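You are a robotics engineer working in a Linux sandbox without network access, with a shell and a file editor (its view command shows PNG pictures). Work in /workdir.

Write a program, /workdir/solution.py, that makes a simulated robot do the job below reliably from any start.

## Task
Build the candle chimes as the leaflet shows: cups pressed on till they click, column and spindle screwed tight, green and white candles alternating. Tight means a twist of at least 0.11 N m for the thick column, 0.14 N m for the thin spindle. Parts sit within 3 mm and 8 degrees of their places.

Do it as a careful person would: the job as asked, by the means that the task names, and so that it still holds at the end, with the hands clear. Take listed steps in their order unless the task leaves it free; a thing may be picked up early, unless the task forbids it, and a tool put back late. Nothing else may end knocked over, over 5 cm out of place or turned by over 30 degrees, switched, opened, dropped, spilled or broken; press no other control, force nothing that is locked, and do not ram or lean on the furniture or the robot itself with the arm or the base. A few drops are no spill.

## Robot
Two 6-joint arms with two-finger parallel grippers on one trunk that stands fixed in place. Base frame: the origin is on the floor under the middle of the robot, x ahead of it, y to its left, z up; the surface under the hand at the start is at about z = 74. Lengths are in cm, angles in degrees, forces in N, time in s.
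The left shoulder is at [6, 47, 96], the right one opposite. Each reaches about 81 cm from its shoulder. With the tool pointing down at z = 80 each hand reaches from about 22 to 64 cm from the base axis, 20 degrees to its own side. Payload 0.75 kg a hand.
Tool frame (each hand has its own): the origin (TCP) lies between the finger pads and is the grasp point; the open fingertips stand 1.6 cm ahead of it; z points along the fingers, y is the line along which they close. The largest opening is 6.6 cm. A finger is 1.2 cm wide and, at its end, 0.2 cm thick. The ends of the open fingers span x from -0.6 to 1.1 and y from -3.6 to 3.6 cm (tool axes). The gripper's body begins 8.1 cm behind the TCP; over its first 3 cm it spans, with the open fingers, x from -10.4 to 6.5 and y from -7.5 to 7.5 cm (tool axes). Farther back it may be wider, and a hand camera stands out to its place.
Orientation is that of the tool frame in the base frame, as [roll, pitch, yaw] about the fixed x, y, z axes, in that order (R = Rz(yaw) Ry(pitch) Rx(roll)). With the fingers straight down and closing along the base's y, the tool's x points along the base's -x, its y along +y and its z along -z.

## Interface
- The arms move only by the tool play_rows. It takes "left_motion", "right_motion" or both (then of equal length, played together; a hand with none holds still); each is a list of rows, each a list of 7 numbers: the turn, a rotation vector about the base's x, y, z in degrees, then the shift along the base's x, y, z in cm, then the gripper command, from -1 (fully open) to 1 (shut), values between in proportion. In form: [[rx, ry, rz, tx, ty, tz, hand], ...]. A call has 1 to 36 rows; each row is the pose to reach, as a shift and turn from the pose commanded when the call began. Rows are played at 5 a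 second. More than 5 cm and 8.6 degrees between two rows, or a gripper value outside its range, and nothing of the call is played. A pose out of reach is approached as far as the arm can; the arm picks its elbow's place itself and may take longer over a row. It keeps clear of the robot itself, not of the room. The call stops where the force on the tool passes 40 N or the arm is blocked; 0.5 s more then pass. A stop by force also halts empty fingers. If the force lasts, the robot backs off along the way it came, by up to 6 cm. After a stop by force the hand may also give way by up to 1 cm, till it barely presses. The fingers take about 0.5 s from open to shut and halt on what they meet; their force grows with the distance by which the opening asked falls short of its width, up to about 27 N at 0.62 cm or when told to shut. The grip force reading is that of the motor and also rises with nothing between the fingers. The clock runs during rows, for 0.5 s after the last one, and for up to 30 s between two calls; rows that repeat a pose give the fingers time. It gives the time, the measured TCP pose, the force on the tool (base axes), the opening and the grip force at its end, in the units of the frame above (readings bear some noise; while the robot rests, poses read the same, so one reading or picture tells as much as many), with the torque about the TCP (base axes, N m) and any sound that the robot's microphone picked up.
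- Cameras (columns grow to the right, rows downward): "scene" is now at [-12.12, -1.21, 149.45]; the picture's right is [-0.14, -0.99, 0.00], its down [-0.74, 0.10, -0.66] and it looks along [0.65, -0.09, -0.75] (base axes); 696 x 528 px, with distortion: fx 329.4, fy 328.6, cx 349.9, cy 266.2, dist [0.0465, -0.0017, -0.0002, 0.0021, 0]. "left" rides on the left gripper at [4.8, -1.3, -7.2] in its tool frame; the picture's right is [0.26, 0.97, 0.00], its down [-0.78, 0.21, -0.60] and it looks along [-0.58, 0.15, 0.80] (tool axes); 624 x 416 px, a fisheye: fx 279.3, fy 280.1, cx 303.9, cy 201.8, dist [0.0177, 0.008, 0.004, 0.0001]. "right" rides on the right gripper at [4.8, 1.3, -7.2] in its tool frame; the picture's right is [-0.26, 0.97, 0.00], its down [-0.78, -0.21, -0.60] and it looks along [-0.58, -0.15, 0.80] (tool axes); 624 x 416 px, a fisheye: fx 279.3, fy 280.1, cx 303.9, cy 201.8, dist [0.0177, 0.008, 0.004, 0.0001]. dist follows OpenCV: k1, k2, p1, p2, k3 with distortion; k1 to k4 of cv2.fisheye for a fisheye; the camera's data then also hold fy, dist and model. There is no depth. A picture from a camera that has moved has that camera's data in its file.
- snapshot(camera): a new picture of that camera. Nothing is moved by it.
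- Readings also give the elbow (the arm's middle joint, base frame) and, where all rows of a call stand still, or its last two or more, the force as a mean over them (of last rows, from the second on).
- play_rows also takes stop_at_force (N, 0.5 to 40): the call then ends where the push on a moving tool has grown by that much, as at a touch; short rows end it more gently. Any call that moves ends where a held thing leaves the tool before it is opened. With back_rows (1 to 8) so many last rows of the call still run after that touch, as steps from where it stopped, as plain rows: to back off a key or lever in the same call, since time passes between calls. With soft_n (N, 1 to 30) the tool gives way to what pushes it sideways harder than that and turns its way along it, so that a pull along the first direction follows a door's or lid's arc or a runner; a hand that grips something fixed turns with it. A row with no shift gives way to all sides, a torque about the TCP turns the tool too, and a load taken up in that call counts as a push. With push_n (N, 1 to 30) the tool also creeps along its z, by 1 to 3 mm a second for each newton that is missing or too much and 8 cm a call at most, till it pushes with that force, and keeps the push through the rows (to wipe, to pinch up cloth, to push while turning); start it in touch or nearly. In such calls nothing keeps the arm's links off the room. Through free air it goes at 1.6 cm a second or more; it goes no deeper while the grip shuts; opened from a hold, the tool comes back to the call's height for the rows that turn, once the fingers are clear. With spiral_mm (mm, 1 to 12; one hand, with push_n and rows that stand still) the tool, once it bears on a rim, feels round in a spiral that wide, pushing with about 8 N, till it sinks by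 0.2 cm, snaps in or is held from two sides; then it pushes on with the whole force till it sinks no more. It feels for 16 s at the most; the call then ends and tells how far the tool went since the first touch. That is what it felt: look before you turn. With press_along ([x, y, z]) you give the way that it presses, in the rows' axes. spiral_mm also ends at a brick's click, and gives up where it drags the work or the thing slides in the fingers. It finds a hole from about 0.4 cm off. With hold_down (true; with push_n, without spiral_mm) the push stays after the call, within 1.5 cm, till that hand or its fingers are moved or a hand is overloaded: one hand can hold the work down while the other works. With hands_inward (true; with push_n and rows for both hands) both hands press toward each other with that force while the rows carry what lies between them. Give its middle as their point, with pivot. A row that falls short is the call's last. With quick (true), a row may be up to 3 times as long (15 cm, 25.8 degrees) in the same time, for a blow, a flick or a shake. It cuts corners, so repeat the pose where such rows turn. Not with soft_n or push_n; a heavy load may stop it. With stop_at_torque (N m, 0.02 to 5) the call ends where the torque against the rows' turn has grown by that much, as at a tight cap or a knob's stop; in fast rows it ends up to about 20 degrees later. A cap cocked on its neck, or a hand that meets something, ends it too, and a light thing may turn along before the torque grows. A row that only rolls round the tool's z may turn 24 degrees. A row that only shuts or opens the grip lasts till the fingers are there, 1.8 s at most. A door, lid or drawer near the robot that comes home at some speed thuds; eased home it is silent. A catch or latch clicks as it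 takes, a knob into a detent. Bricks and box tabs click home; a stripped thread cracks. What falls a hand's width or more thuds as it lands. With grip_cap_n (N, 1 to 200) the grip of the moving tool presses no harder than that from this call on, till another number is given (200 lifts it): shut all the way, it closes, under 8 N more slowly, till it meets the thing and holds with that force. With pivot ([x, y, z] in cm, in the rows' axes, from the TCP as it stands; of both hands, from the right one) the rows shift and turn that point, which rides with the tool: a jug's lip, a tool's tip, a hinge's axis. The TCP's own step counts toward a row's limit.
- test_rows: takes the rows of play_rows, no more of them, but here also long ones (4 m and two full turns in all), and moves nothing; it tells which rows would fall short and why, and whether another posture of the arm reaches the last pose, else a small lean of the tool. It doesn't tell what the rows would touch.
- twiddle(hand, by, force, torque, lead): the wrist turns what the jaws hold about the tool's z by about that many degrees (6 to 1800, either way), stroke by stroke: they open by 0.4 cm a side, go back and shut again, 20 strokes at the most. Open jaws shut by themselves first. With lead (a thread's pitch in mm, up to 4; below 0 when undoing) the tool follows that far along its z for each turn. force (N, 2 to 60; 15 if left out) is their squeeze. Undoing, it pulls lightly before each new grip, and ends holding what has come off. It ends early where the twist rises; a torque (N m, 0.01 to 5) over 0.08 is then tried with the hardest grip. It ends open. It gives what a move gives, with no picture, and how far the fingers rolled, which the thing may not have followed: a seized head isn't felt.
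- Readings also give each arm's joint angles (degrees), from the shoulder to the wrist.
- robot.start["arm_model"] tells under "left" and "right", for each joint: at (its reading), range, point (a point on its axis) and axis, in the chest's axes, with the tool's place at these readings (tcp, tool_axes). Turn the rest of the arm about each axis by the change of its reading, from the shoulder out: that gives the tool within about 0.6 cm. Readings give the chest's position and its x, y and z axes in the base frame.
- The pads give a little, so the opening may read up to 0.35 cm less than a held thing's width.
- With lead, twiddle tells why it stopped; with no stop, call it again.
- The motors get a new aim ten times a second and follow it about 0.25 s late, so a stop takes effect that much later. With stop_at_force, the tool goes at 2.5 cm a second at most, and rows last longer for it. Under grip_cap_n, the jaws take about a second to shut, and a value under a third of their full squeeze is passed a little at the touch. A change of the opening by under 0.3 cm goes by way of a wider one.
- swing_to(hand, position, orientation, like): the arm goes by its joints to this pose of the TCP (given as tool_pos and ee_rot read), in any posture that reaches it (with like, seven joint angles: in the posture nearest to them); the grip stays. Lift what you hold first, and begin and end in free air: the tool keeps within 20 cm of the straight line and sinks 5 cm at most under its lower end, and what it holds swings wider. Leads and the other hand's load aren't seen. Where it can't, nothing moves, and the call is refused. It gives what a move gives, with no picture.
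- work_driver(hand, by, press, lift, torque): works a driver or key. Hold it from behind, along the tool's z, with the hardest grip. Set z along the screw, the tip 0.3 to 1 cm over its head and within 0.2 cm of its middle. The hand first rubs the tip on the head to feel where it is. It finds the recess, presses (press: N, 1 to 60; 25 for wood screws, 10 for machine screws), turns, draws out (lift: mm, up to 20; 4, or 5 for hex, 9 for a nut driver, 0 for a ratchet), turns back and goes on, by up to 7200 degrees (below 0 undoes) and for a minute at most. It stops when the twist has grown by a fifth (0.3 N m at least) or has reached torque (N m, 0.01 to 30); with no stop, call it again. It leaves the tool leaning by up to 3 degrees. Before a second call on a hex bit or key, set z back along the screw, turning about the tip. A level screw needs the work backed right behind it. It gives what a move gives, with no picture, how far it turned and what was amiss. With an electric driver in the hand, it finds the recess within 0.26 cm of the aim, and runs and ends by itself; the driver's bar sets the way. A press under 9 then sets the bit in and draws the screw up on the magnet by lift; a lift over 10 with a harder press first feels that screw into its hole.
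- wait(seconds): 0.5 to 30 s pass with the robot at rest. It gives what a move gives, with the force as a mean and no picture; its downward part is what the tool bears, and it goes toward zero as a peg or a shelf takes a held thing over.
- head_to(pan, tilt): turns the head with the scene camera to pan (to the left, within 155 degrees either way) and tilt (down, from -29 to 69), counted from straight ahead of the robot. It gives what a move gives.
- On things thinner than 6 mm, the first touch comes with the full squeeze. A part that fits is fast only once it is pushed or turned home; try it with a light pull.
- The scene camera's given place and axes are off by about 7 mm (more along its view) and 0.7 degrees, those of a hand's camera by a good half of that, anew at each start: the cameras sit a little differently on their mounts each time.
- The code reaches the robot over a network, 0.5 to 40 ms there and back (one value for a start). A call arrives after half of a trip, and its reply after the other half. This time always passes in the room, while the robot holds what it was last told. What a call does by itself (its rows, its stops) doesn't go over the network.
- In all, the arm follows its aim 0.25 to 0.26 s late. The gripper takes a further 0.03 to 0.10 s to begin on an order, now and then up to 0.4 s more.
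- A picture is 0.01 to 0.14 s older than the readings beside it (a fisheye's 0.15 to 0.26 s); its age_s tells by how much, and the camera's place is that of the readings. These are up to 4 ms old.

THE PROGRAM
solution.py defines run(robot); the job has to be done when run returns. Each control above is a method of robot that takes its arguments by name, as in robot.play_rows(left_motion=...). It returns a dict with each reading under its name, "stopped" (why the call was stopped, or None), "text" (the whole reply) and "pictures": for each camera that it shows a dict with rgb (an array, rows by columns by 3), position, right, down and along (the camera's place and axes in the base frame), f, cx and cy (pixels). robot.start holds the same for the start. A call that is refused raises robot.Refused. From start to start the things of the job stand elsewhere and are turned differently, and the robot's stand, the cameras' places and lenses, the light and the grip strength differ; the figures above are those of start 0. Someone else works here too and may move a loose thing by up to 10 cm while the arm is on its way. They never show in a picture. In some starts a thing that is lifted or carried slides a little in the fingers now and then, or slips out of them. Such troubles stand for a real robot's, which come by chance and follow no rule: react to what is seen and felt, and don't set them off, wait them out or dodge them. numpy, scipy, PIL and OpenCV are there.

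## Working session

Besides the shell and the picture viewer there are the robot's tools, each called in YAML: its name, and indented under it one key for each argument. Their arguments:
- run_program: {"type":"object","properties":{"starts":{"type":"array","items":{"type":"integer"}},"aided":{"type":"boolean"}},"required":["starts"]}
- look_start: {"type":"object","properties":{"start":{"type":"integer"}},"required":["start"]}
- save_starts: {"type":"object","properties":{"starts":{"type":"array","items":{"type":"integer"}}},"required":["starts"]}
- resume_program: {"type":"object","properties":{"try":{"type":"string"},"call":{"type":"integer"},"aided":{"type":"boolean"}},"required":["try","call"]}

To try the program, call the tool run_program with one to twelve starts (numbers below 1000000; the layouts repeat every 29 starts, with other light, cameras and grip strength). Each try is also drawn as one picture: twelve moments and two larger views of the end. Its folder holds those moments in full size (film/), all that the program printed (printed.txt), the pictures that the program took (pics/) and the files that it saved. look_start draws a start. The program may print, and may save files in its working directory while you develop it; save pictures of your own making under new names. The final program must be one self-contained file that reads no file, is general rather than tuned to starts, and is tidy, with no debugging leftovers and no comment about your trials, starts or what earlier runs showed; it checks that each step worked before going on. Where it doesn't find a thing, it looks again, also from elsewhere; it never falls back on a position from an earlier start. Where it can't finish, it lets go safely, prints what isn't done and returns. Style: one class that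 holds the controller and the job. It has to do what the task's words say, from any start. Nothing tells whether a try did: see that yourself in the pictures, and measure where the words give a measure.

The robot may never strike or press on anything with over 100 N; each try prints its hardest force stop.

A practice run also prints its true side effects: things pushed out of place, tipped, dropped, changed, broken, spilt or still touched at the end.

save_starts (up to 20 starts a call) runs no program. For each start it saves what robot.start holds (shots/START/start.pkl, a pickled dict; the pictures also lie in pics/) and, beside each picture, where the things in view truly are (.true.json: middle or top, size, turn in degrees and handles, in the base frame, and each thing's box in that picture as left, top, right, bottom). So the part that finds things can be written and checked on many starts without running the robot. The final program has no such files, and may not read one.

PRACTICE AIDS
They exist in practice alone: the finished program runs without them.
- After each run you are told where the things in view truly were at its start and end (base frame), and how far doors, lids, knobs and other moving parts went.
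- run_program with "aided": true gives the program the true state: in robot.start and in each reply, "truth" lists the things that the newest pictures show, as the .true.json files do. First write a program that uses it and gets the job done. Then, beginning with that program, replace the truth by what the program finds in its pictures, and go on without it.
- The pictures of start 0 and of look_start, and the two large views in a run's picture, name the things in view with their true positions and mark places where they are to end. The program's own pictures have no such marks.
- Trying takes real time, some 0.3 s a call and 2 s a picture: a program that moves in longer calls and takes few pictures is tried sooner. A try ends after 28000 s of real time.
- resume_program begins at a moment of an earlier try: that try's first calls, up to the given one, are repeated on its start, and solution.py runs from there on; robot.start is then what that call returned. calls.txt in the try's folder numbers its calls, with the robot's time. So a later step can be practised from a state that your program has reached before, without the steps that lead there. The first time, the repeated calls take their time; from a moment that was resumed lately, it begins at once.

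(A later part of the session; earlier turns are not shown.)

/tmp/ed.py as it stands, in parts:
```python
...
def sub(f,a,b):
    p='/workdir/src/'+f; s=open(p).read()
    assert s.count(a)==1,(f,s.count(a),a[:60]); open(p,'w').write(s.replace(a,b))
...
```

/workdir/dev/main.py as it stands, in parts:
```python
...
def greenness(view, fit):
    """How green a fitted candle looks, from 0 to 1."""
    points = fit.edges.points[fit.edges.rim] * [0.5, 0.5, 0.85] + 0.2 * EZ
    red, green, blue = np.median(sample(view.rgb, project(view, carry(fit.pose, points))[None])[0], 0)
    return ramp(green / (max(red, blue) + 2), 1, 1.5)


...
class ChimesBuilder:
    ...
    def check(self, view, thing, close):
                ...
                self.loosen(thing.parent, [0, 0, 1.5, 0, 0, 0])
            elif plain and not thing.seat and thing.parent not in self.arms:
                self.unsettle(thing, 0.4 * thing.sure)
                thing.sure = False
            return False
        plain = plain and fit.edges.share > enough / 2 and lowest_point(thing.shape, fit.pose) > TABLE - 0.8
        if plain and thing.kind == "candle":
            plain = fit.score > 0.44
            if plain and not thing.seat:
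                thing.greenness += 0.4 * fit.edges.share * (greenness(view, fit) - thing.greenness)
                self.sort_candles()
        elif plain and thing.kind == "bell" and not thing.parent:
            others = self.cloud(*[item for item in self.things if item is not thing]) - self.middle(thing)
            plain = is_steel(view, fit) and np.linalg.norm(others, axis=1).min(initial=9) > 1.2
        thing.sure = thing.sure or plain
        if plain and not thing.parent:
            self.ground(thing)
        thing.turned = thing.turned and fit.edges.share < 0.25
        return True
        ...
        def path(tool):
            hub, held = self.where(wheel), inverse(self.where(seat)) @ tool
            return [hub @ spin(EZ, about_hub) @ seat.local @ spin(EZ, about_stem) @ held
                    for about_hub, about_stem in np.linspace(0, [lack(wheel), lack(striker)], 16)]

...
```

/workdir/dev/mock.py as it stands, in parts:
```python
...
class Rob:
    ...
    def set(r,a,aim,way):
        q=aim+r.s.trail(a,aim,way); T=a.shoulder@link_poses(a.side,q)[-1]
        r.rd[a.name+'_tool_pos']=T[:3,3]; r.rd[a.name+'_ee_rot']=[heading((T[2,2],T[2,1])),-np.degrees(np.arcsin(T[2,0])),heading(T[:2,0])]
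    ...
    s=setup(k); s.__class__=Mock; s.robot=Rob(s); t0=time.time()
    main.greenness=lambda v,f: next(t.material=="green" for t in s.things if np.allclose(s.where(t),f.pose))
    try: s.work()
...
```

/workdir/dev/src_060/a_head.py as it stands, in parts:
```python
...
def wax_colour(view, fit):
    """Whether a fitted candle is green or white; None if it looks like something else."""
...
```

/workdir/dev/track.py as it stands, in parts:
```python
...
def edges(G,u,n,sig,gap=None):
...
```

View /workdir/m.png

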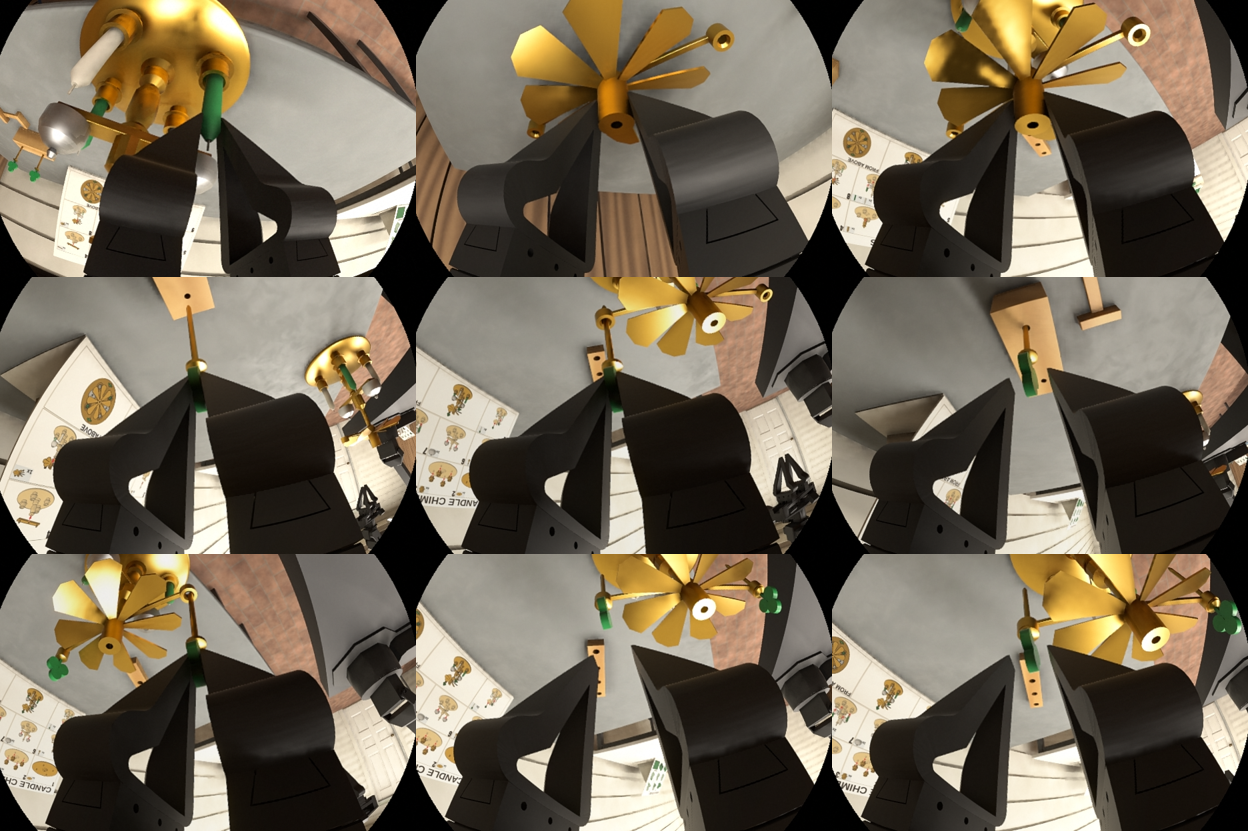

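run_program:
  starts: [205,216,217,218,219,220,221,222,223,224,225,226]
  aided: true

```text
start 205: the program ran to its end; ended at 23 s after 7 calls; force stops 0; side effects: none; picture: runs/061_start205/film.png
truly, at the start (base frame, cm): chimes foot middle [38.1, -11.7, 75.1], turned 110.0 degrees; green chime candle middle [43.5, 17.1, 77.6], turned -98.0 degrees; white chime candle middle [42.8, 12.2, 77.6], turned -98.0 degrees; green chime candle middle [42.1, 7.2, 77.6], turned -98.0 degrees; white chime candle middle [41.5, 2.3, 77.6], turned -98.0 degrees; bell bar middle [35.0, -27.6, 76.0], turned -20.0 degrees; bell middle [51.6, -17.6, 75.3], turned -87.0 degrees; bell middle [51.6, -27.0, 75.3], turned 103.0 degrees; fan wheel middle [46.9, -53.2, 75.7], turned 133.0 degrees; clover striker middle [45.6, -27.9, 79.0], turned -91.0 degrees; clover striker middle [45.4, -33.9, 79.0], turned -91.0 degrees; candle cup middle [33.0, 14.3, 75.4], turned -130.0 degrees; candle cup middle [22.9, 5.3, 75.4], turned -133.0 degrees; candle cup middle [21.2, -4.8, 75.4], turned -110.0 degrees; candle cup middle [51.5, 7.9, 75.4], turned -64.0 degrees; thick column middle [58.1, 23.5, 77.8], turned 0.0 degrees
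truly, at the end (base frame, cm): chimes foot middle [38.1, -11.7, 75.1], turned 110.0 degrees; green chime candle middle [43.5, 17.1, 77.6], turned -98.0 degrees; white chime candle middle [42.8, 12.2, 77.6], turned -98.0 degrees; green chime candle middle [42.1, 7.2, 77.6], turned -98.0 degrees; white chime candle middle [41.5, 2.3, 77.6], turned -98.0 degrees; bell bar middle [35.0, -27.6, 76.0], turned -20.0 degrees; bell middle [51.6, -17.6, 75.3], turned -87.0 degrees; bell middle [51.6, -27.0, 75.3], turned 103.0 degrees; fan wheel middle [46.9, -53.2, 75.7], turned 133.0 degrees; clover striker middle [45.6, -27.9, 79.0], turned -91.0 degrees; clover striker middle [45.4, -33.9, 79.0], turned -91.0 degrees; candle cup middle [33.0, 14.3, 75.4], turned -130.0 degrees; candle cup middle [22.9, 5.3, 75.4], turned -133.0 degrees; candle cup middle [21.2, -4.8, 75.4], turned -110.0 degrees; candle cup middle [51.5, 7.9, 75.4], turned -64.0 degrees; thick column middle [58.1, 23.5, 77.8], turned 0.0 degrees
7     fit = self.match(*arguments)
  File "/workdir/dev/harness.py", line 58, in match
    f=super().match(view,item,solid,place,*a,**k)
  File "/workdir/dev/main.py", line 893, in match
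    fit.good = wax_colour(view, fit) is not None
               ^^^^^^^^^^
NameError: name 'wax_colour' is not defined

 [] cpu 5

start 216: the program ran to its end; ended at 52 s after 15 calls; force stops 0; side effects: none; picture: runs/061_start216/film.png
truly, at the start (base frame, cm): chimes foot middle [54.2, -5.2, 75.1], turned 17.0 degrees; green chime candle middle [56.9, 31.2, 77.6], turned -93.0 degrees; white chime candle middle [56.7, 26.2, 77.6], turned -93.0 degrees; green chime candle middle [56.4, 21.2, 77.6], turned -93.0 degrees; white chime candle middle [56.2, 16.2, 77.6], turned -93.0 degrees; bell bar middle [31.0, -6.6, 74.9], turned -100.0 degrees; bell middle [58.2, -18.8, 75.3], turned 3.0 degrees; bell middle [37.4, -33.1, 75.3], turned 18.0 degrees; fan wheel middle [42.8, -49.3, 75.7], turned -102.0 degrees; clover striker middle [55.6, -29.3, 79.0], turned -102.0 degrees; clover striker middle [54.3, -35.2, 79.0], turned -102.0 degrees; candle cup middle [37.3, -11.2, 75.4], turned 127.0 degrees; candle cup middle [43.8, 13.0, 75.4], turned -81.0 degrees; candle cup middle [37.2, 27.7, 75.4], turned 138.0 degrees; candle cup middle [40.6, -4.6, 75.4], turned 91.0 degrees; thick column middle [38.4, 19.7, 77.8], turned 125.0 degrees
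truly, at the end (base frame, cm): chimes foot middle [54.2, -5.2, 75.1], turned 17.0 degrees; green chime candle middle [56.9, 31.2, 77.6], turned -93.0 degrees; white chime candle middle [56.7, 26.2, 77.6], turned -93.0 degrees; green chime candle middle [56.4, 21.2, 77.6], turned -93.0 degrees; white chime candle middle [56.2, 16.2, 77.6], turned -93.0 degrees; bell bar middle [31.0, -6.6, 74.9], turned -100.0 degrees; bell middle [58.2, -18.8, 75.3], turned 3.0 degrees; bell middle [37.4, -33.1, 75.3], turned 18.0 degrees; fan wheel middle [42.8, -49.3, 75.7], turned -102.0 degrees; clover striker middle [55.6, -29.3, 79.0], turned -102.0 degrees; clover striker middle [54.3, -35.2, 79.0], turned -102.0 degrees; candle cup middle [37.3, -11.2, 75.4], turned 127.0 degrees; candle cup middle [43.8, 13.0, 75.4], turned -81.0 degrees; candle cup middle [37.2, 27.7, 75.4], turned 138.0 degrees; candle cup middle [40.6, -4.6, 75.4], turned 91.0 degrees; thick column middle [38.4, 19.7, 77.8], turned 125.0 degrees
15     fit = self.match(*arguments)
  File "/workdir/dev/harness.py", line 58, in match
    f=super().match(view,item,solid,place,*a,**k)
  File "/workdir/dev/main.py", line 893, in match
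    fit.good = wax_colour(view, fit) is not None
               ^^^^^^^^^^
NameError: name 'wax_colour' is not defined

 [] cpu 9

start 217: the program ran to its end; ended at 51 s after 14 calls; force stops 0; side effects: none; picture: runs/061_start217/film.png
truly, at the start (base frame, cm): chimes foot middle [45.1, -2.2, 75.1], turned -164.0 degrees; green chime candle middle [60.0, 34.4, 77.6], turned -105.0 degrees; white chime candle middle [58.7, 29.6, 77.6], turned -105.0 degrees; green chime candle middle [57.4, 24.8, 77.6], turned -105.0 degrees; white chime candle middle [56.1, 19.9, 77.6], turned -105.0 degrees; bell bar middle [33.3, -26.3, 75.6], turned -154.0 degrees; bell middle [30.7, -18.5, 75.3], turned -116.0 degrees; bell middle [30.4, -7.4, 75.3], turned -126.0 degrees; fan wheel middle [63.7, -39.7, 75.7], turned -96.0 degrees; clover striker middle [54.5, -20.5, 79.0], turned -80.0 degrees; clover striker middle [55.5, -26.5, 79.0], turned -80.0 degrees; candle cup middle [37.4, 15.9, 75.4], turned 175.0 degrees; candle cup middle [58.8, -1.8, 75.4], turned -74.0 degrees; candle cup middle [40.3, 28.3, 75.4], turned 67.0 degrees; candle cup middle [30.1, 33.5, 75.4], turned -73.0 degrees; thick column middle [49.3, 33.2, 77.8], turned -109.0 degrees
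truly, at the end (base frame, cm): chimes foot middle [45.1, -2.2, 75.1], turned -164.0 degrees; white chime candle middle [58.7, 29.6, 77.6], turned -105.0 degrees; green chime candle middle [57.4, 24.8, 77.6], turned -105.0 degrees; white chime candle middle [56.1, 19.9, 77.6], turned -105.0 degrees; bell bar middle [33.3, -26.3, 75.6], turned -154.0 degrees; bell middle [30.7, -18.5, 75.3], turned -116.0 degrees; bell middle [30.4, -7.4, 75.3], turned -126.0 degrees; fan wheel middle [63.7, -39.7, 75.7], turned -96.0 degrees; clover striker middle [54.5, -20.5, 79.0], turned -80.0 degrees; clover striker middle [55.5, -26.5, 79.0], turned -80.0 degrees; candle cup middle [37.4, 15.9, 75.4], turned 175.0 degrees; candle cup middle [58.8, -1.8, 75.4], turned -74.0 degrees; candle cup middle [40.3, 28.3, 75.4], turned 67.0 degrees; candle cup middle [30.1, 33.5, 75.4], turned -73.0 degrees; thick column middle [49.3, 33.2, 77.8], turned -109.0 degrees; thin spindle middle [44.1, -35.7, 78.3], turned 123.0 degrees
14     fit = self.match(*arguments)
  File "/workdir/dev/harness.py", line 58, in match
    f=super().match(view,item,solid,place,*a,**k)
  File "/workdir/dev/main.py", line 893, in match
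    fit.good = wax_colour(view, fit) is not None
               ^^^^^^^^^^
NameError: name 'wax_colour' is not defined

 [] cpu 10

start 218: the program ran to its end; ended at 48 s after 14 calls; force stops 0; side effects: none; picture: runs/061_start218/film.png
truly, at the start (base frame, cm): chimes foot middle [50.7, -1.3, 75.1], turned -18.0 degrees; green chime candle middle [53.3, 29.9, 77.6], turned -80.0 degrees; white chime candle middle [54.2, 25.0, 77.6], turned -80.0 degrees; green chime candle middle [55.1, 20.1, 77.6], turned -80.0 degrees; white chime candle middle [56.0, 15.2, 77.6], turned -80.0 degrees; bell bar middle [45.5, -43.8, 74.9], turned -113.0 degrees; bell middle [30.4, -21.4, 75.3], turned 152.0 degrees; bell middle [55.8, -37.5, 75.3], turned -14.0 degrees; fan wheel middle [32.4, -43.5, 75.7], turned 177.0 degrees; clover striker middle [46.4, -17.1, 79.0], turned -73.0 degrees; clover striker middle [48.1, -22.9, 79.0], turned -73.0 degrees; candle cup middle [30.0, -27.8, 75.4], turned -110.0 degrees; candle cup middle [37.3, 17.5, 75.4], turned 177.0 degrees; candle cup middle [31.0, -2.8, 75.4], turned 177.0 degrees; candle cup middle [33.8, 25.5, 75.4], turned 62.0 degrees; thick column middle [37.2, 7.6, 77.8], turned -29.0 degrees
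truly, at the end (base frame, cm): chimes foot middle [50.7, -1.3, 75.1], turned -18.0 degrees; green chime candle middle [53.3, 29.9, 77.6], turned -80.0 degrees; white chime candle middle [54.2, 25.0, 77.6], turned -80.0 degrees; green chime candle middle [55.1, 20.1, 77.6], turned -80.0 degrees; white chime candle middle [56.0, 15.2, 77.6], turned -80.0 degrees; bell bar middle [45.5, -43.8, 74.9], turned -113.0 degrees; bell middle [30.4, -21.4, 75.3], turned 152.0 degrees; bell middle [55.8, -37.5, 75.3], turned -14.0 degrees; fan wheel middle [32.4, -43.5, 75.7], turned 177.0 degrees; clover striker middle [46.4, -17.1, 79.0], turned -73.0 degrees; clover striker middle [48.1, -22.9, 79.0], turned -73.0 degrees; candle cup middle [30.0, -27.8, 75.4], turned -110.0 degrees; candle cup middle [37.3, 17.5, 75.4], turned 177.0 degrees; candle cup middle [31.0, -2.8, 75.4], turned 177.0 degrees; candle cup middle [33.8, 25.5, 75.4], turned 62.0 degrees; thick column middle [37.2, 7.6, 77.8], turned -29.0 degrees
14     fit = self.match(*arguments)
  File "/workdir/dev/harness.py", line 58, in match
    f=super().match(view,item,solid,place,*a,**k)
  File "/workdir/dev/main.py", line 893, in match
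    fit.good = wax_colour(view, fit) is not None
               ^^^^^^^^^^
NameError: name 'wax_colour' is not defined

 [] cpu 9

start 219: the program ran to its end; ended at 58 s after 19 calls; force stops 0; side effects: none; picture: runs/061_start219/film.png
truly, at the start (base frame, cm): chimes foot middle [37.7, -7.5, 75.1], turned 170.0 degrees; green chime candle middle [62.7, 21.3, 77.6], turned -91.0 degrees; white chime candle middle [62.6, 16.3, 77.6], turned -91.0 degrees; green chime candle middle [62.5, 11.3, 77.6], turned -91.0 degrees; white chime candle middle [62.4, 6.3, 77.6], turned -91.0 degrees; bell bar middle [24.3, -23.1, 74.9], turned -104.0 degrees; bell middle [62.3, -6.8, 75.3], turned 38.0 degrees; bell middle [34.0, -31.8, 75.3], turned -130.0 degrees; fan wheel middle [54.8, -52.1, 75.7], turned 128.0 degrees; clover striker middle [49.7, -29.1, 79.0], turned -58.0 degrees; clover striker middle [52.9, -34.4, 79.0], turned -58.0 degrees; candle cup middle [33.9, 7.6, 75.4], turned -13.0 degrees; candle cup middle [34.7, 19.0, 75.4], turned 56.0 degrees; candle cup middle [48.1, 25.9, 75.4], turned -26.0 degrees; candle cup middle [47.7, 11.9, 75.4], turned -54.0 degrees; thick column middle [42.9, 34.3, 77.8], turned -114.0 degrees
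truly, at the end (base frame, cm): chimes foot middle [37.7, -7.5, 75.1], turned 170.0 degrees; green chime candle middle [62.7, 21.3, 77.6], turned -91.0 degrees; white chime candle middle [62.6, 16.3, 77.6], turned -91.0 degrees; green chime candle middle [62.5, 11.3, 77.6], turned -91.0 degrees; white chime candle middle [62.4, 6.3, 77.6], turned -91.0 degrees; bell bar middle [24.3, -23.1, 74.9], turned -104.0 degrees; bell middle [62.3, -6.8, 75.3], turned 38.0 degrees; bell middle [34.0, -31.8, 75.3], turned -130.0 degrees; fan wheel middle [54.8, -52.1, 75.7], turned 128.0 degrees; clover striker middle [49.7, -29.1, 79.0], turned -58.0 degrees; clover striker middle [52.9, -34.4, 79.0], turned -58.0 degrees; candle cup middle [33.9, 7.6, 75.4], turned -13.0 degrees; candle cup middle [34.7, 19.0, 75.4], turned 56.0 degrees; candle cup middle [48.1, 25.9, 75.4], turned -26.0 degrees; candle cup middle [47.7, 11.9, 75.4], turned -54.0 degrees; thick column middle [42.9, 34.3, 77.8], turned -114.0 degrees
19     fit = self.match(*arguments)
  File "/workdir/dev/harness.py", line 58, in match
    f=super().match(view,item,solid,place,*a,**k)
  File "/workdir/dev/main.py", line 893, in match
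    fit.good = wax_colour(view, fit) is not None
               ^^^^^^^^^^
NameError: name 'wax_colour' is not defined

 [] cpu 11

start 220: the program ran to its end; ended at 52 s after 16 calls; force stops 0; side effects: none; picture: runs/061_start220/film.png
truly, at the start (base frame, cm): chimes foot middle [43.4, -4.6, 75.1], turned -98.0 degrees; green chime candle middle [48.5, 33.7, 77.6], turned -112.0 degrees; white chime candle middle [46.7, 29.1, 77.6], turned -112.0 degrees; green chime candle middle [44.8, 24.5, 77.6], turned -112.0 degrees; white chime candle middle [43.0, 19.8, 77.6], turned -112.0 degrees; bell bar middle [31.1, -35.9, 74.9], turned 103.0 degrees; bell middle [45.9, -31.4, 75.3], turned -83.0 degrees; bell middle [58.1, -6.6, 75.3], turned -127.0 degrees; fan wheel middle [45.9, -51.0, 75.7], turned 174.0 degrees; clover striker middle [51.4, -18.7, 79.0], turned -75.0 degrees; clover striker middle [52.9, -24.6, 79.0], turned -75.0 degrees; candle cup middle [26.6, -9.9, 75.4], turned 107.0 degrees; candle cup middle [57.1, 0.3, 75.4], turned -152.0 degrees; candle cup middle [24.7, 17.8, 75.4], turned 126.0 degrees; candle cup middle [33.6, 11.7, 75.4], turned 38.0 degrees; thick column middle [54.5, 35.1, 77.8], turned -167.0 degrees
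truly, at the end (base frame, cm): chimes foot middle [43.4, -4.6, 75.1], turned -98.0 degrees; green chime candle middle [48.5, 33.7, 77.6], turned -112.0 degrees; white chime candle middle [46.7, 29.1, 77.6], turned -112.0 degrees; green chime candle middle [44.8, 24.5, 77.6], turned -112.0 degrees; white chime candle middle [43.0, 19.8, 77.6], turned -112.0 degrees; bell bar middle [31.1, -35.9, 74.9], turned 103.0 degrees; bell middle [45.9, -31.4, 75.3], turned -83.0 degrees; bell middle [58.1, -6.6, 75.3], turned -127.0 degrees; fan wheel middle [45.9, -51.0, 75.7], turned 174.0 degrees; clover striker middle [51.4, -18.7, 79.0], turned -75.0 degrees; clover striker middle [52.9, -24.6, 79.0], turned -75.0 degrees; candle cup middle [26.6, -9.9, 75.4], turned 107.0 degrees; candle cup middle [57.1, 0.3, 75.4], turned -152.0 degrees; candle cup middle [24.7, 17.8, 75.4], turned 126.0 degrees; candle cup middle [33.6, 11.7, 75.4], turned 38.0 degrees; thick column middle [54.5, 35.1, 77.8], turned -167.0 degrees
16     fit = self.match(*arguments)
  File "/workdir/dev/harness.py", line 58, in match
    f=super().match(view,item,solid,place,*a,**k)
  File "/workdir/dev/main.py", line 893, in match
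    fit.good = wax_colour(view, fit) is not None
               ^^^^^^^^^^
NameError: name 'wax_colour' is not defined

 [] cpu 10

start 221: the program ran to its end; ended at 51 s after 15 calls; force stops 0; side effects: none; picture: runs/061_start221/film.png
truly, at the start (base frame, cm): chimes foot middle [33.2, -5.0, 75.1], turned -56.0 degrees; green chime candle middle [41.4, 27.7, 77.6], turned -112.0 degrees; white chime candle middle [39.5, 23.0, 77.6], turned -112.0 degrees; green chime candle middle [37.6, 18.4, 77.6], turned -112.0 degrees; white chime candle middle [35.8, 13.8, 77.6], turned -112.0 degrees; bell bar middle [35.2, -34.7, 76.0], turned 148.0 degrees; bell middle [26.1, -31.4, 75.3], turned -82.0 degrees; bell middle [23.3, -46.2, 75.3], turned -164.0 degrees; fan wheel middle [42.5, -55.1, 75.7], turned 84.0 degrees; clover striker middle [49.0, -16.8, 79.0], turned -84.0 degrees; clover striker middle [49.6, -22.8, 79.0], turned -84.0 degrees; candle cup middle [52.5, 26.7, 75.4], turned -18.0 degrees; candle cup middle [50.8, 39.7, 75.4], turned 127.0 degrees; candle cup middle [29.4, 11.6, 75.4], turned 150.0 degrees; candle cup middle [21.3, 12.1, 75.4], turned 22.0 degrees; thick column middle [56.4, 17.0, 77.8], turned -156.0 degrees
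truly, at the end (base frame, cm): chimes foot middle [33.2, -5.0, 75.1], turned -56.0 degrees; green chime candle middle [41.4, 27.7, 77.6], turned -112.0 degrees; white chime candle middle [39.5, 23.0, 77.6], turned -112.0 degrees; green chime candle middle [37.6, 18.4, 77.6], turned -112.0 degrees; white chime candle middle [35.8, 13.8, 77.6], turned -112.0 degrees; bell bar middle [35.2, -34.7, 76.0], turned 148.0 degrees; bell middle [26.1, -31.4, 75.3], turned -82.0 degrees; bell middle [23.3, -46.2, 75.3], turned -164.0 degrees; fan wheel middle [42.5, -55.1, 75.7], turned 84.0 degrees; clover striker middle [49.0, -16.8, 79.0], turned -84.0 degrees; clover striker middle [49.6, -22.8, 79.0], turned -84.0 degrees; candle cup middle [52.5, 26.7, 75.4], turned -18.0 degrees; candle cup middle [29.4, 11.6, 75.4], turned 150.0 degrees; candle cup middle [21.3, 12.1, 75.4], turned 22.0 degrees; thick column middle [56.4, 17.0, 77.8], turned -156.0 degrees; thin spindle middle [38.8, -26.4, 78.3], turned 30.0 degrees
15     fit = self.match(*arguments)
  File "/workdir/dev/harness.py", line 58, in match
    f=super().match(view,item,solid,place,*a,**k)
  File "/workdir/dev/main.py", line 893, in match
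    fit.good = wax_colour(view, fit) is not None
               ^^^^^^^^^^
NameError: name 'wax_colour' is not defined

 [] cpu 10

start 222: the program ran to its end; ended at 49 s after 14 calls; force stops 0; side effects: none; picture: runs/061_start222/film.png
truly, at the start (base frame, cm): chimes foot middle [57.3, -4.1, 75.1], turned -87.0 degrees; green chime candle middle [67.8, 27.2, 77.6], turned -119.0 degrees; white chime candle middle [65.4, 22.8, 77.6], turned -119.0 degrees; green chime candle middle [63.0, 18.4, 77.6], turned -119.0 degrees; white chime candle middle [60.6, 14.0, 77.6], turned -119.0 degrees; bell bar middle [45.3, -44.6, 74.9], turned 33.0 degrees; bell middle [36.4, -31.7, 75.3], turned 128.0 degrees; bell middle [37.4, -20.6, 75.3], turned 93.0 degrees; fan wheel middle [59.4, -46.7, 75.7], turned 94.0 degrees; clover striker middle [59.7, -23.5, 79.0], turned -66.0 degrees; clover striker middle [62.1, -29.1, 79.0], turned -66.0 degrees; candle cup middle [62.9, 36.8, 75.4], turned 166.0 degrees; candle cup middle [35.9, 17.6, 75.4], turned 116.0 degrees; candle cup middle [44.0, 4.5, 75.4], turned 179.0 degrees; candle cup middle [52.0, 13.1, 75.4], turned -35.0 degrees; thick column middle [51.0, 20.8, 77.8], turned 166.0 degrees
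truly, at the end (base frame, cm): chimes foot middle [57.3, -4.1, 75.1], turned -87.0 degrees; green chime candle middle [67.8, 27.2, 77.6], turned -119.0 degrees; white chime candle middle [65.4, 22.8, 77.6], turned -119.0 degrees; green chime candle middle [63.0, 18.4, 77.6], turned -119.0 degrees; white chime candle middle [60.6, 14.0, 77.6], turned -119.0 degrees; bell bar middle [45.3, -44.6, 74.9], turned 33.0 degrees; bell middle [36.4, -31.7, 75.3], turned 128.0 degrees; bell middle [37.4, -20.6, 75.3], turned 93.0 degrees; fan wheel middle [59.4, -46.7, 75.7], turned 94.0 degrees; clover striker middle [59.7, -23.5, 79.0], turned -66.0 degrees; clover striker middle [62.1, -29.1, 79.0], turned -66.0 degrees; candle cup middle [62.9, 36.8, 75.4], turned 166.0 degrees; candle cup middle [35.9, 17.6, 75.4], turned 116.0 degrees; candle cup middle [44.0, 4.5, 75.4], turned 179.0 degrees; candle cup middle [52.0, 13.1, 75.4], turned -35.0 degrees; thick column middle [51.0, 20.8, 77.8], turned 166.0 degrees
14     fit = self.match(*arguments)
  File "/workdir/dev/harness.py", line 58, in match
    f=super().match(view,item,solid,place,*a,**k)
  File "/workdir/dev/main.py", line 893, in match
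    fit.good = wax_colour(view, fit) is not None
               ^^^^^^^^^^
NameError: name 'wax_colour' is not defined

 [] cpu 9

start 223: the program ran to its end; ended at 25 s after 8 calls; force stops 0; side effects: none; picture: runs/061_start223/film.png
truly, at the start (base frame, cm): chimes foot middle [45.6, 7.4, 75.1], turned -79.0 degrees; green chime candle middle [49.1, 37.3, 77.6], turned -94.0 degrees; white chime candle middle [48.7, 32.3, 77.6], turned -94.0 degrees; green chime candle middle [48.4, 27.4, 77.6], turned -94.0 degrees; white chime candle middle [48.1, 22.4, 77.6], turned -94.0 degrees; bell bar middle [64.2, 5.7, 74.9], turned -143.0 degrees; bell middle [28.1, -4.9, 75.3], turned 62.0 degrees; bell middle [42.9, -35.4, 75.3], turned -124.0 degrees; fan wheel middle [64.6, -33.4, 75.7], turned 109.0 degrees; clover striker middle [53.8, -7.8, 79.0], turned -64.0 degrees; clover striker middle [56.4, -13.3, 79.0], turned -64.0 degrees; candle cup middle [63.3, 44.5, 75.4], turned -47.0 degrees; candle cup middle [37.9, 32.3, 75.4], turned -5.0 degrees; candle cup middle [59.4, 31.7, 75.4], turned -121.0 degrees; candle cup middle [56.1, 25.9, 75.4], turned 124.0 degrees; thick column middle [41.5, 44.1, 77.8], turned 15.0 degrees
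truly, at the end (base frame, cm): chimes foot middle [45.6, 7.4, 75.1], turned -79.0 degrees; green chime candle middle [49.1, 37.3, 77.6], turned -94.0 degrees; white chime candle middle [48.7, 32.3, 77.6], turned -94.0 degrees; green chime candle middle [48.4, 27.4, 77.6], turned -94.0 degrees; white chime candle middle [48.1, 22.4, 77.6], turned -94.0 degrees; bell bar middle [64.2, 5.7, 74.9], turned -143.0 degrees; bell middle [28.1, -4.9, 75.3], turned 62.0 degrees; bell middle [42.9, -35.4, 75.3], turned -124.0 degrees; fan wheel middle [64.6, -33.4, 75.7], turned 109.0 degrees; clover striker middle [53.8, -7.8, 79.0], turned -64.0 degrees; clover striker middle [56.4, -13.3, 79.0], turned -64.0 degrees; candle cup middle [63.3, 44.5, 75.4], turned -47.0 degrees; candle cup middle [37.9, 32.3, 75.4], turned -5.0 degrees; candle cup middle [59.4, 31.7, 75.4], turned -121.0 degrees; candle cup middle [56.1, 25.9, 75.4], turned 124.0 degrees; thick column middle [41.5, 44.1, 77.8], turned 15.0 degrees
8     fit = self.match(*arguments)
  File "/workdir/dev/harness.py", line 58, in match
    f=super().match(view,item,solid,place,*a,**k)
  File "/workdir/dev/main.py", line 893, in match
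    fit.good = wax_colour(view, fit) is not None
               ^^^^^^^^^^
NameError: name 'wax_colour' is not defined

 [] cpu 7

start 224: the program ran to its end; ended at 26 s after 9 calls; force stops 0; side effects: none; picture: runs/061_start224/film.png
truly, at the start (base frame, cm): chimes foot middle [44.0, -17.6, 75.1], turned 62.0 degrees; green chime candle middle [42.6, 11.6, 77.6], turned -82.0 degrees; white chime candle middle [43.3, 6.6, 77.6], turned -82.0 degrees; green chime candle middle [44.0, 1.7, 77.6], turned -82.0 degrees; white chime candle middle [44.7, -3.3, 77.6], turned -82.0 degrees; bell bar middle [27.0, -41.9, 75.6], turned 159.0 degrees; bell middle [28.5, -56.6, 75.3], turned -89.0 degrees; bell middle [28.3, -50.1, 75.3], turned -19.0 degrees; fan wheel middle [55.8, -57.2, 75.7], turned -20.0 degrees; clover striker middle [50.0, -34.2, 79.0], turned -106.0 degrees; clover striker middle [48.3, -40.1, 79.0], turned -106.0 degrees; candle cup middle [28.8, 23.3, 75.4], turned -95.0 degrees; candle cup middle [53.1, -0.9, 75.4], turned 45.0 degrees; candle cup middle [21.9, -11.6, 75.4], turned 71.0 degrees; candle cup middle [25.8, 4.3, 75.4], turned -91.0 degrees; thick column middle [37.0, 24.6, 77.8], turned -86.0 degrees
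truly, at the end (base frame, cm): chimes foot middle [44.0, -17.6, 75.1], turned 62.0 degrees; green chime candle middle [42.6, 11.6, 77.6], turned -82.0 degrees; white chime candle middle [43.3, 6.6, 77.6], turned -82.0 degrees; green chime candle middle [44.0, 1.7, 77.6], turned -82.0 degrees; white chime candle middle [44.7, -3.3, 77.6], turned -82.0 degrees; bell bar middle [27.0, -41.9, 75.6], turned 159.0 degrees; bell middle [28.5, -56.6, 75.3], turned -89.0 degrees; bell middle [28.3, -50.1, 75.3], turned -19.0 degrees; fan wheel middle [55.8, -57.2, 75.7], turned -20.0 degrees; clover striker middle [50.0, -34.2, 79.0], turned -106.0 degrees; clover striker middle [48.3, -40.1, 79.0], turned -106.0 degrees; candle cup middle [28.8, 23.3, 75.4], turned -95.0 degrees; candle cup middle [53.1, -0.9, 75.4], turned 45.0 degrees; candle cup middle [21.9, -11.6, 75.4], turned 71.0 degrees; candle cup middle [25.8, 4.3, 75.4], turned -91.0 degrees; thick column middle [37.0, 24.6, 77.8], turned -86.0 degrees
9     fit = self.match(*arguments)
  File "/workdir/dev/harness.py", line 58, in match
    f=super().match(view,item,solid,place,*a,**k)
  File "/workdir/dev/main.py", line 893, in match
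    fit.good = wax_colour(view, fit) is not None
               ^^^^^^^^^^
NameError: name 'wax_colour' is not defined

 [] cpu 7

start 225: the program ran to its end; ended at 50 s after 17 calls; force stops 0; side effects: none; picture: runs/061_start225/film.png
truly, at the start (base frame, cm): chimes foot middle [48.2, -11.4, 75.1], turned -167.0 degrees; green chime candle middle [46.7, 22.0, 77.6], turned -127.0 degrees; white chime candle middle [43.7, 18.0, 77.6], turned -127.0 degrees; green chime candle middle [40.8, 13.9, 77.6], turned -127.0 degrees; white chime candle middle [37.8, 9.9, 77.6], turned -127.0 degrees; bell bar middle [23.0, -40.5, 74.9], turned 99.0 degrees; bell middle [24.1, -22.3, 75.3], turned -111.0 degrees; bell middle [30.8, -44.9, 75.3], turned -11.0 degrees; fan wheel middle [52.4, -50.5, 75.7], turned -173.0 degrees; clover striker middle [57.3, -27.9, 79.0], turned -106.0 degrees; clover striker middle [55.5, -33.8, 79.0], turned -106.0 degrees; candle cup middle [32.7, -0.5, 75.4], turned 122.0 degrees; candle cup middle [62.2, 27.4, 75.4], turned 113.0 degrees; candle cup middle [52.2, 21.0, 75.4], turned -96.0 degrees; candle cup middle [30.9, 22.1, 75.4], turned 41.0 degrees; thick column middle [27.7, 14.7, 77.8], turned -34.0 degrees
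truly, at the end (base frame, cm): chimes foot middle [48.2, -11.4, 75.1], turned -167.0 degrees; green chime candle middle [46.7, 22.0, 77.6], turned -127.0 degrees; white chime candle middle [43.7, 18.0, 77.6], turned -127.0 degrees; green chime candle middle [40.8, 13.9, 77.6], turned -127.0 degrees; white chime candle middle [37.8, 9.9, 77.6], turned -127.0 degrees; bell bar middle [23.0, -40.5, 74.9], turned 99.0 degrees; bell middle [24.1, -22.3, 75.3], turned -111.0 degrees; bell middle [30.8, -44.9, 75.3], turned -11.0 degrees; fan wheel middle [52.4, -50.5, 75.7], turned -173.0 degrees; clover striker middle [57.3, -27.9, 79.0], turned -106.0 degrees; clover striker middle [55.5, -33.8, 79.0], turned -106.0 degrees; candle cup middle [32.7, -0.5, 75.4], turned 122.0 degrees; candle cup middle [62.2, 27.4, 75.4], turned 113.0 degrees; candle cup middle [52.2, 21.0, 75.4], turned -96.0 degrees; candle cup middle [30.9, 22.1, 75.4], turned 41.0 degrees; thick column middle [27.7, 14.7, 77.8], turned -34.0 degrees
17     fit = self.match(*arguments)
  File "/workdir/dev/harness.py", line 58, in match
    f=super().match(view,item,solid,place,*a,**k)
  File "/workdir/dev/main.py", line 893, in match
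    fit.good = wax_colour(view, fit) is not None
               ^^^^^^^^^^
NameError: name 'wax_colour' is not defined

 [] cpu 9

start 226: the program ran to its end; ended at 66 s after 22 calls; force stops 0; side effects: none; picture: runs/061_start226/film.png
truly, at the start (base frame, cm): chimes foot middle [25.4, 19.8, 75.1], turned -27.0 degrees; green chime candle middle [50.0, 38.1, 77.6], turned -81.0 degrees; white chime candle middle [50.8, 33.2, 77.6], turned -81.0 degrees; green chime candle middle [51.6, 28.3, 77.6], turned -81.0 degrees; white chime candle middle [52.4, 23.3, 77.6], turned -81.0 degrees; bell bar middle [27.8, -7.7, 74.9], turned 5.0 degrees; bell middle [22.3, -34.5, 75.3], turned 53.0 degrees; bell middle [31.6, -29.0, 75.3], turned 30.0 degrees; fan wheel middle [49.8, -33.9, 75.7], turned -163.0 degrees; clover striker middle [49.0, -5.2, 79.0], turned -72.0 degrees; clover striker middle [50.7, -11.0, 79.0], turned -72.0 degrees; candle cup middle [27.1, 3.0, 75.4], turned 169.0 degrees; candle cup middle [44.0, 36.6, 75.4], turned 149.0 degrees; candle cup middle [24.8, 41.9, 75.4], turned -96.0 degrees; candle cup middle [42.9, 21.3, 75.4], turned -47.0 degrees; thick column middle [21.9, 35.0, 77.8], turned 45.0 degrees
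truly, at the end (base frame, cm): chimes foot middle [25.4, 19.8, 75.1], turned -27.0 degrees; green chime candle middle [50.0, 38.1, 77.6], turned -81.0 degrees; green chime candle middle [51.6, 28.3, 77.6], turned -81.0 degrees; white chime candle middle [52.4, 23.3, 77.6], turned -81.0 degrees; bell bar middle [27.8, -7.7, 74.9], turned 5.0 degrees; bell middle [22.3, -34.5, 75.3], turned 53.0 degrees; bell middle [31.6, -29.0, 75.3], turned 30.0 degrees; fan wheel middle [49.8, -33.9, 75.7], turned -163.0 degrees; clover striker middle [49.0, -5.2, 79.0], turned -72.0 degrees; clover striker middle [50.7, -11.0, 79.0], turned -72.0 degrees; candle cup middle [27.1, 3.0, 75.4], turned 169.0 degrees; candle cup middle [44.0, 36.6, 75.4], turned 149.0 degrees; candle cup middle [24.8, 41.9, 75.4], turned -96.0 degrees; candle cup middle [42.9, 21.3, 75.4], turned -47.0 degrees; thick column middle [21.9, 35.0, 77.8], turned 45.0 degrees; thin spindle middle [24.4, -21.3, 78.3], turned -150.0 degrees
22     fit = self.match(*arguments)
  File "/workdir/dev/harness.py", line 58, in match
    f=super().match(view,item,solid,place,*a,**k)
  File "/workdir/dev/main.py", line 893, in match
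    fit.good = wax_colour(view, fit) is not None
               ^^^^^^^^^^
NameError: name 'wax_colour' is not defined

 [] cpu 9
```

```bash
cd /workdir; cp dev/src_060/a_head.py src/a_head.py; python3 - <<'E'
import sys; sys.path.insert(0,'dev')
from ed import *
sub('e_find.py','''            if plain and not thing.seat:
                thing.greenness += 0.4 * fit.edges.share * (greenness(view, fit) - thing.greenness)
''','''            if plain and not thing.seat and (colour := wax_colour(view, fit)):
                thing.greenness += 0.4 * fit.edges.share * ((colour == "green") - thing.greenness)
''')
E
cat > dev/lint.py <<'E'
import ast,builtins,re
s=open('/workdir/dev/main.py').read(); t=ast.parse(s)
stored={n.id for n in ast.walk(t) if isinstance(n,ast.Name) and not isinstance(n.ctx,ast.Load)}|{n.name for n in ast.walk(t) if isinstance(n,(ast.FunctionDef,ast.ClassDef,ast.ExceptHandler))}|{n.arg for n in ast.walk(t) if isinstance(n,ast.arg)}|{(a.asname or a.name) for n in ast.walk(t) if isinstance(n,(ast.Import,ast.ImportFrom)) for a in n.names}
used={n.id for n in ast.walk(t) if isinstance(n,ast.Name) and isinstance(n.ctx,ast.Load)}
attrs={n.attr for n in ast.walk(t) if isinstance(n,ast.Attribute) and not isinstance(n.ctx,ast.Load)}
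selfs={n.attr for n in ast.walk(t) if isinstance(n,ast.Attribute) and isinstance(n.value,ast.Name) and n.value.id=='self'}
fns={n.name for n in ast.walk(t) if isinstance(n,ast.FunctionDef)}
print('undefined',used-stored-set(dir(builtins)),selfs-attrs-fns,'unused',fns-used-selfs-{'run','__init__'},'long',[i+1 for i,l in enumerate(s.split('\n')) if len(l)>110])
E
grep -q lint dev/build.sh || echo 'python3 /workdir/dev/lint.py' >> dev/build.sh
sed -i 's/main.greenness=lambda v,f: next(t.material=="green" for/main.wax_colour=lambda v,f: next(t.material for/' dev/mock.py
sh dev/build.sh; export OMP_NUM_THREADS=1; timeout 500 python3 dev/mock.py 2 | tail -2 | cut -c1-100; diff -r dev/src_060 src
```

```text
undefined set() set() unused {'work'} long []
The chimes are built.
2 31s sim 679 calls 477 {'park': 58, 'cross': 226, 'settle': 70, 'line': 93, 'grip': 55, 'rise': 63,
diff -r dev/src_060/b_filter.py src/b_filter.py
59c59
<             thing.material = ("green", "white")[number % 2]
---
>             thing.material, thing.greenness = (("green", 0.6), ("white", 0.4))[number % 2]
diff -r dev/src_060/e_find.py src/e_find.py
187,188c187,189
<             if plain and not thing.seat:
<                 thing.material = wax_colour(view, fit) or thing.material
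---
>             if plain and not thing.seat and (colour := wax_colour(view, fit)):
>                 thing.greenness += 0.4 * fit.edges.share * ((colour == "green") - thing.greenness)
>                 self.sort_candles()
196a198,204
> 
>     def sort_candles(self):
>         """Shares out the colours of the loose candles anew, by how green each has looked so far."""
>         loose = [thing for thing in self.kit if thing.kind == "candle" and not thing.seat]
>         colours = sorted(thing.material for thing in loose)
>         for thing, colour in zip(sorted(loose, key=lambda thing: -thing.greenness), colours):
>             thing.material = colour
diff -r dev/src_060/f_job.py src/f_job.py
526c526
<             except (RuntimeError, self.robot.Refused) as mishap:
---
>             except (RuntimeError, ValueError, self.robot.Refused) as mishap:
```

run_program:
  starts: [205]
  aided: true

```text
start 205: the program ran to its end; ended at 927 s after 565 calls; force stops 0; side effects: none; picture: runs/062_start205/film.png
truly, at the start (base frame, cm): chimes foot middle [38.1, -11.7, 75.1], turned 110.0 degrees; green chime candle middle [43.5, 17.1, 77.6], turned -98.0 degrees; white chime candle middle [42.8, 12.2, 77.6], turned -98.0 degrees; green chime candle middle [42.1, 7.2, 77.6], turned -98.0 degrees; white chime candle middle [41.5, 2.3, 77.6], turned -98.0 degrees; bell bar middle [35.0, -27.6, 76.0], turned -20.0 degrees; bell middle [51.6, -17.6, 75.3], turned -87.0 degrees; bell middle [51.6, -27.0, 75.3], turned 103.0 degrees; fan wheel middle [46.9, -53.2, 75.7], turned 133.0 degrees; clover striker middle [45.6, -27.9, 79.0], turned -91.0 degrees; clover striker middle [45.4, -33.9, 79.0], turned -91.0 degrees; candle cup middle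 [33.0, 14.3, 75.4], turned -130.0 degrees; candle cup middle [22.9, 5.3, 75.4], turned -133.0 degrees; candle cup middle [21.2, -4.8, 75.4], turned -110.0 degrees; candle cup middle [51.5, 7.9, 75.4], turned -64.0 degrees; thick column middle [58.1, 23.5, 77.8], turned 0.0 degrees
truly, at the end (base frame, cm): chimes foot middle [31.0, -0.5, 75.1], turned 97.0 degrees; green chime candle middle [26.8, 2.7, 79.2], turned -174.0 degrees; white chime candle middle [34.3, 3.6, 79.2], turned 37.0 degrees; green chime candle middle [35.1, -3.7, 79.2], turned 37.0 degrees; white chime candle middle [27.8, -4.6, 79.2], turned -143.0 degrees; bell bar middle [31.1, -0.5, 82.5], turned 100.0 degrees; bell middle [30.3, 4.0, 83.6], turned -3.0 degrees; bell middle [31.9, -4.9, 83.6], turned 38.0 degrees; fan wheel middle [31.0, -0.5, 90.3], turned -174.0 degrees; clover striker middle [37.7, 0.2, 87.8], turned -83.0 degrees; clover striker middle [24.1, -1.2, 87.8], turned -83.0 degrees; candle cup middle [35.1, -3.7, 76.2], turned -152.0 degrees; candle cup middle [27.8, -4.6, 76.2], turned -144.0 degrees; candle cup middle [34.2, 3.6, 76.2], turned 179.0 degrees; candle cup middle [26.9, 2.7, 76.2], turned -118.0 degrees; thick column middle [31.0, -0.5, 79.2], turned -112.0 degrees
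565 The chimes are built.
562:striker 565:clear_hands [0.27, 0.34] cpu 108
```

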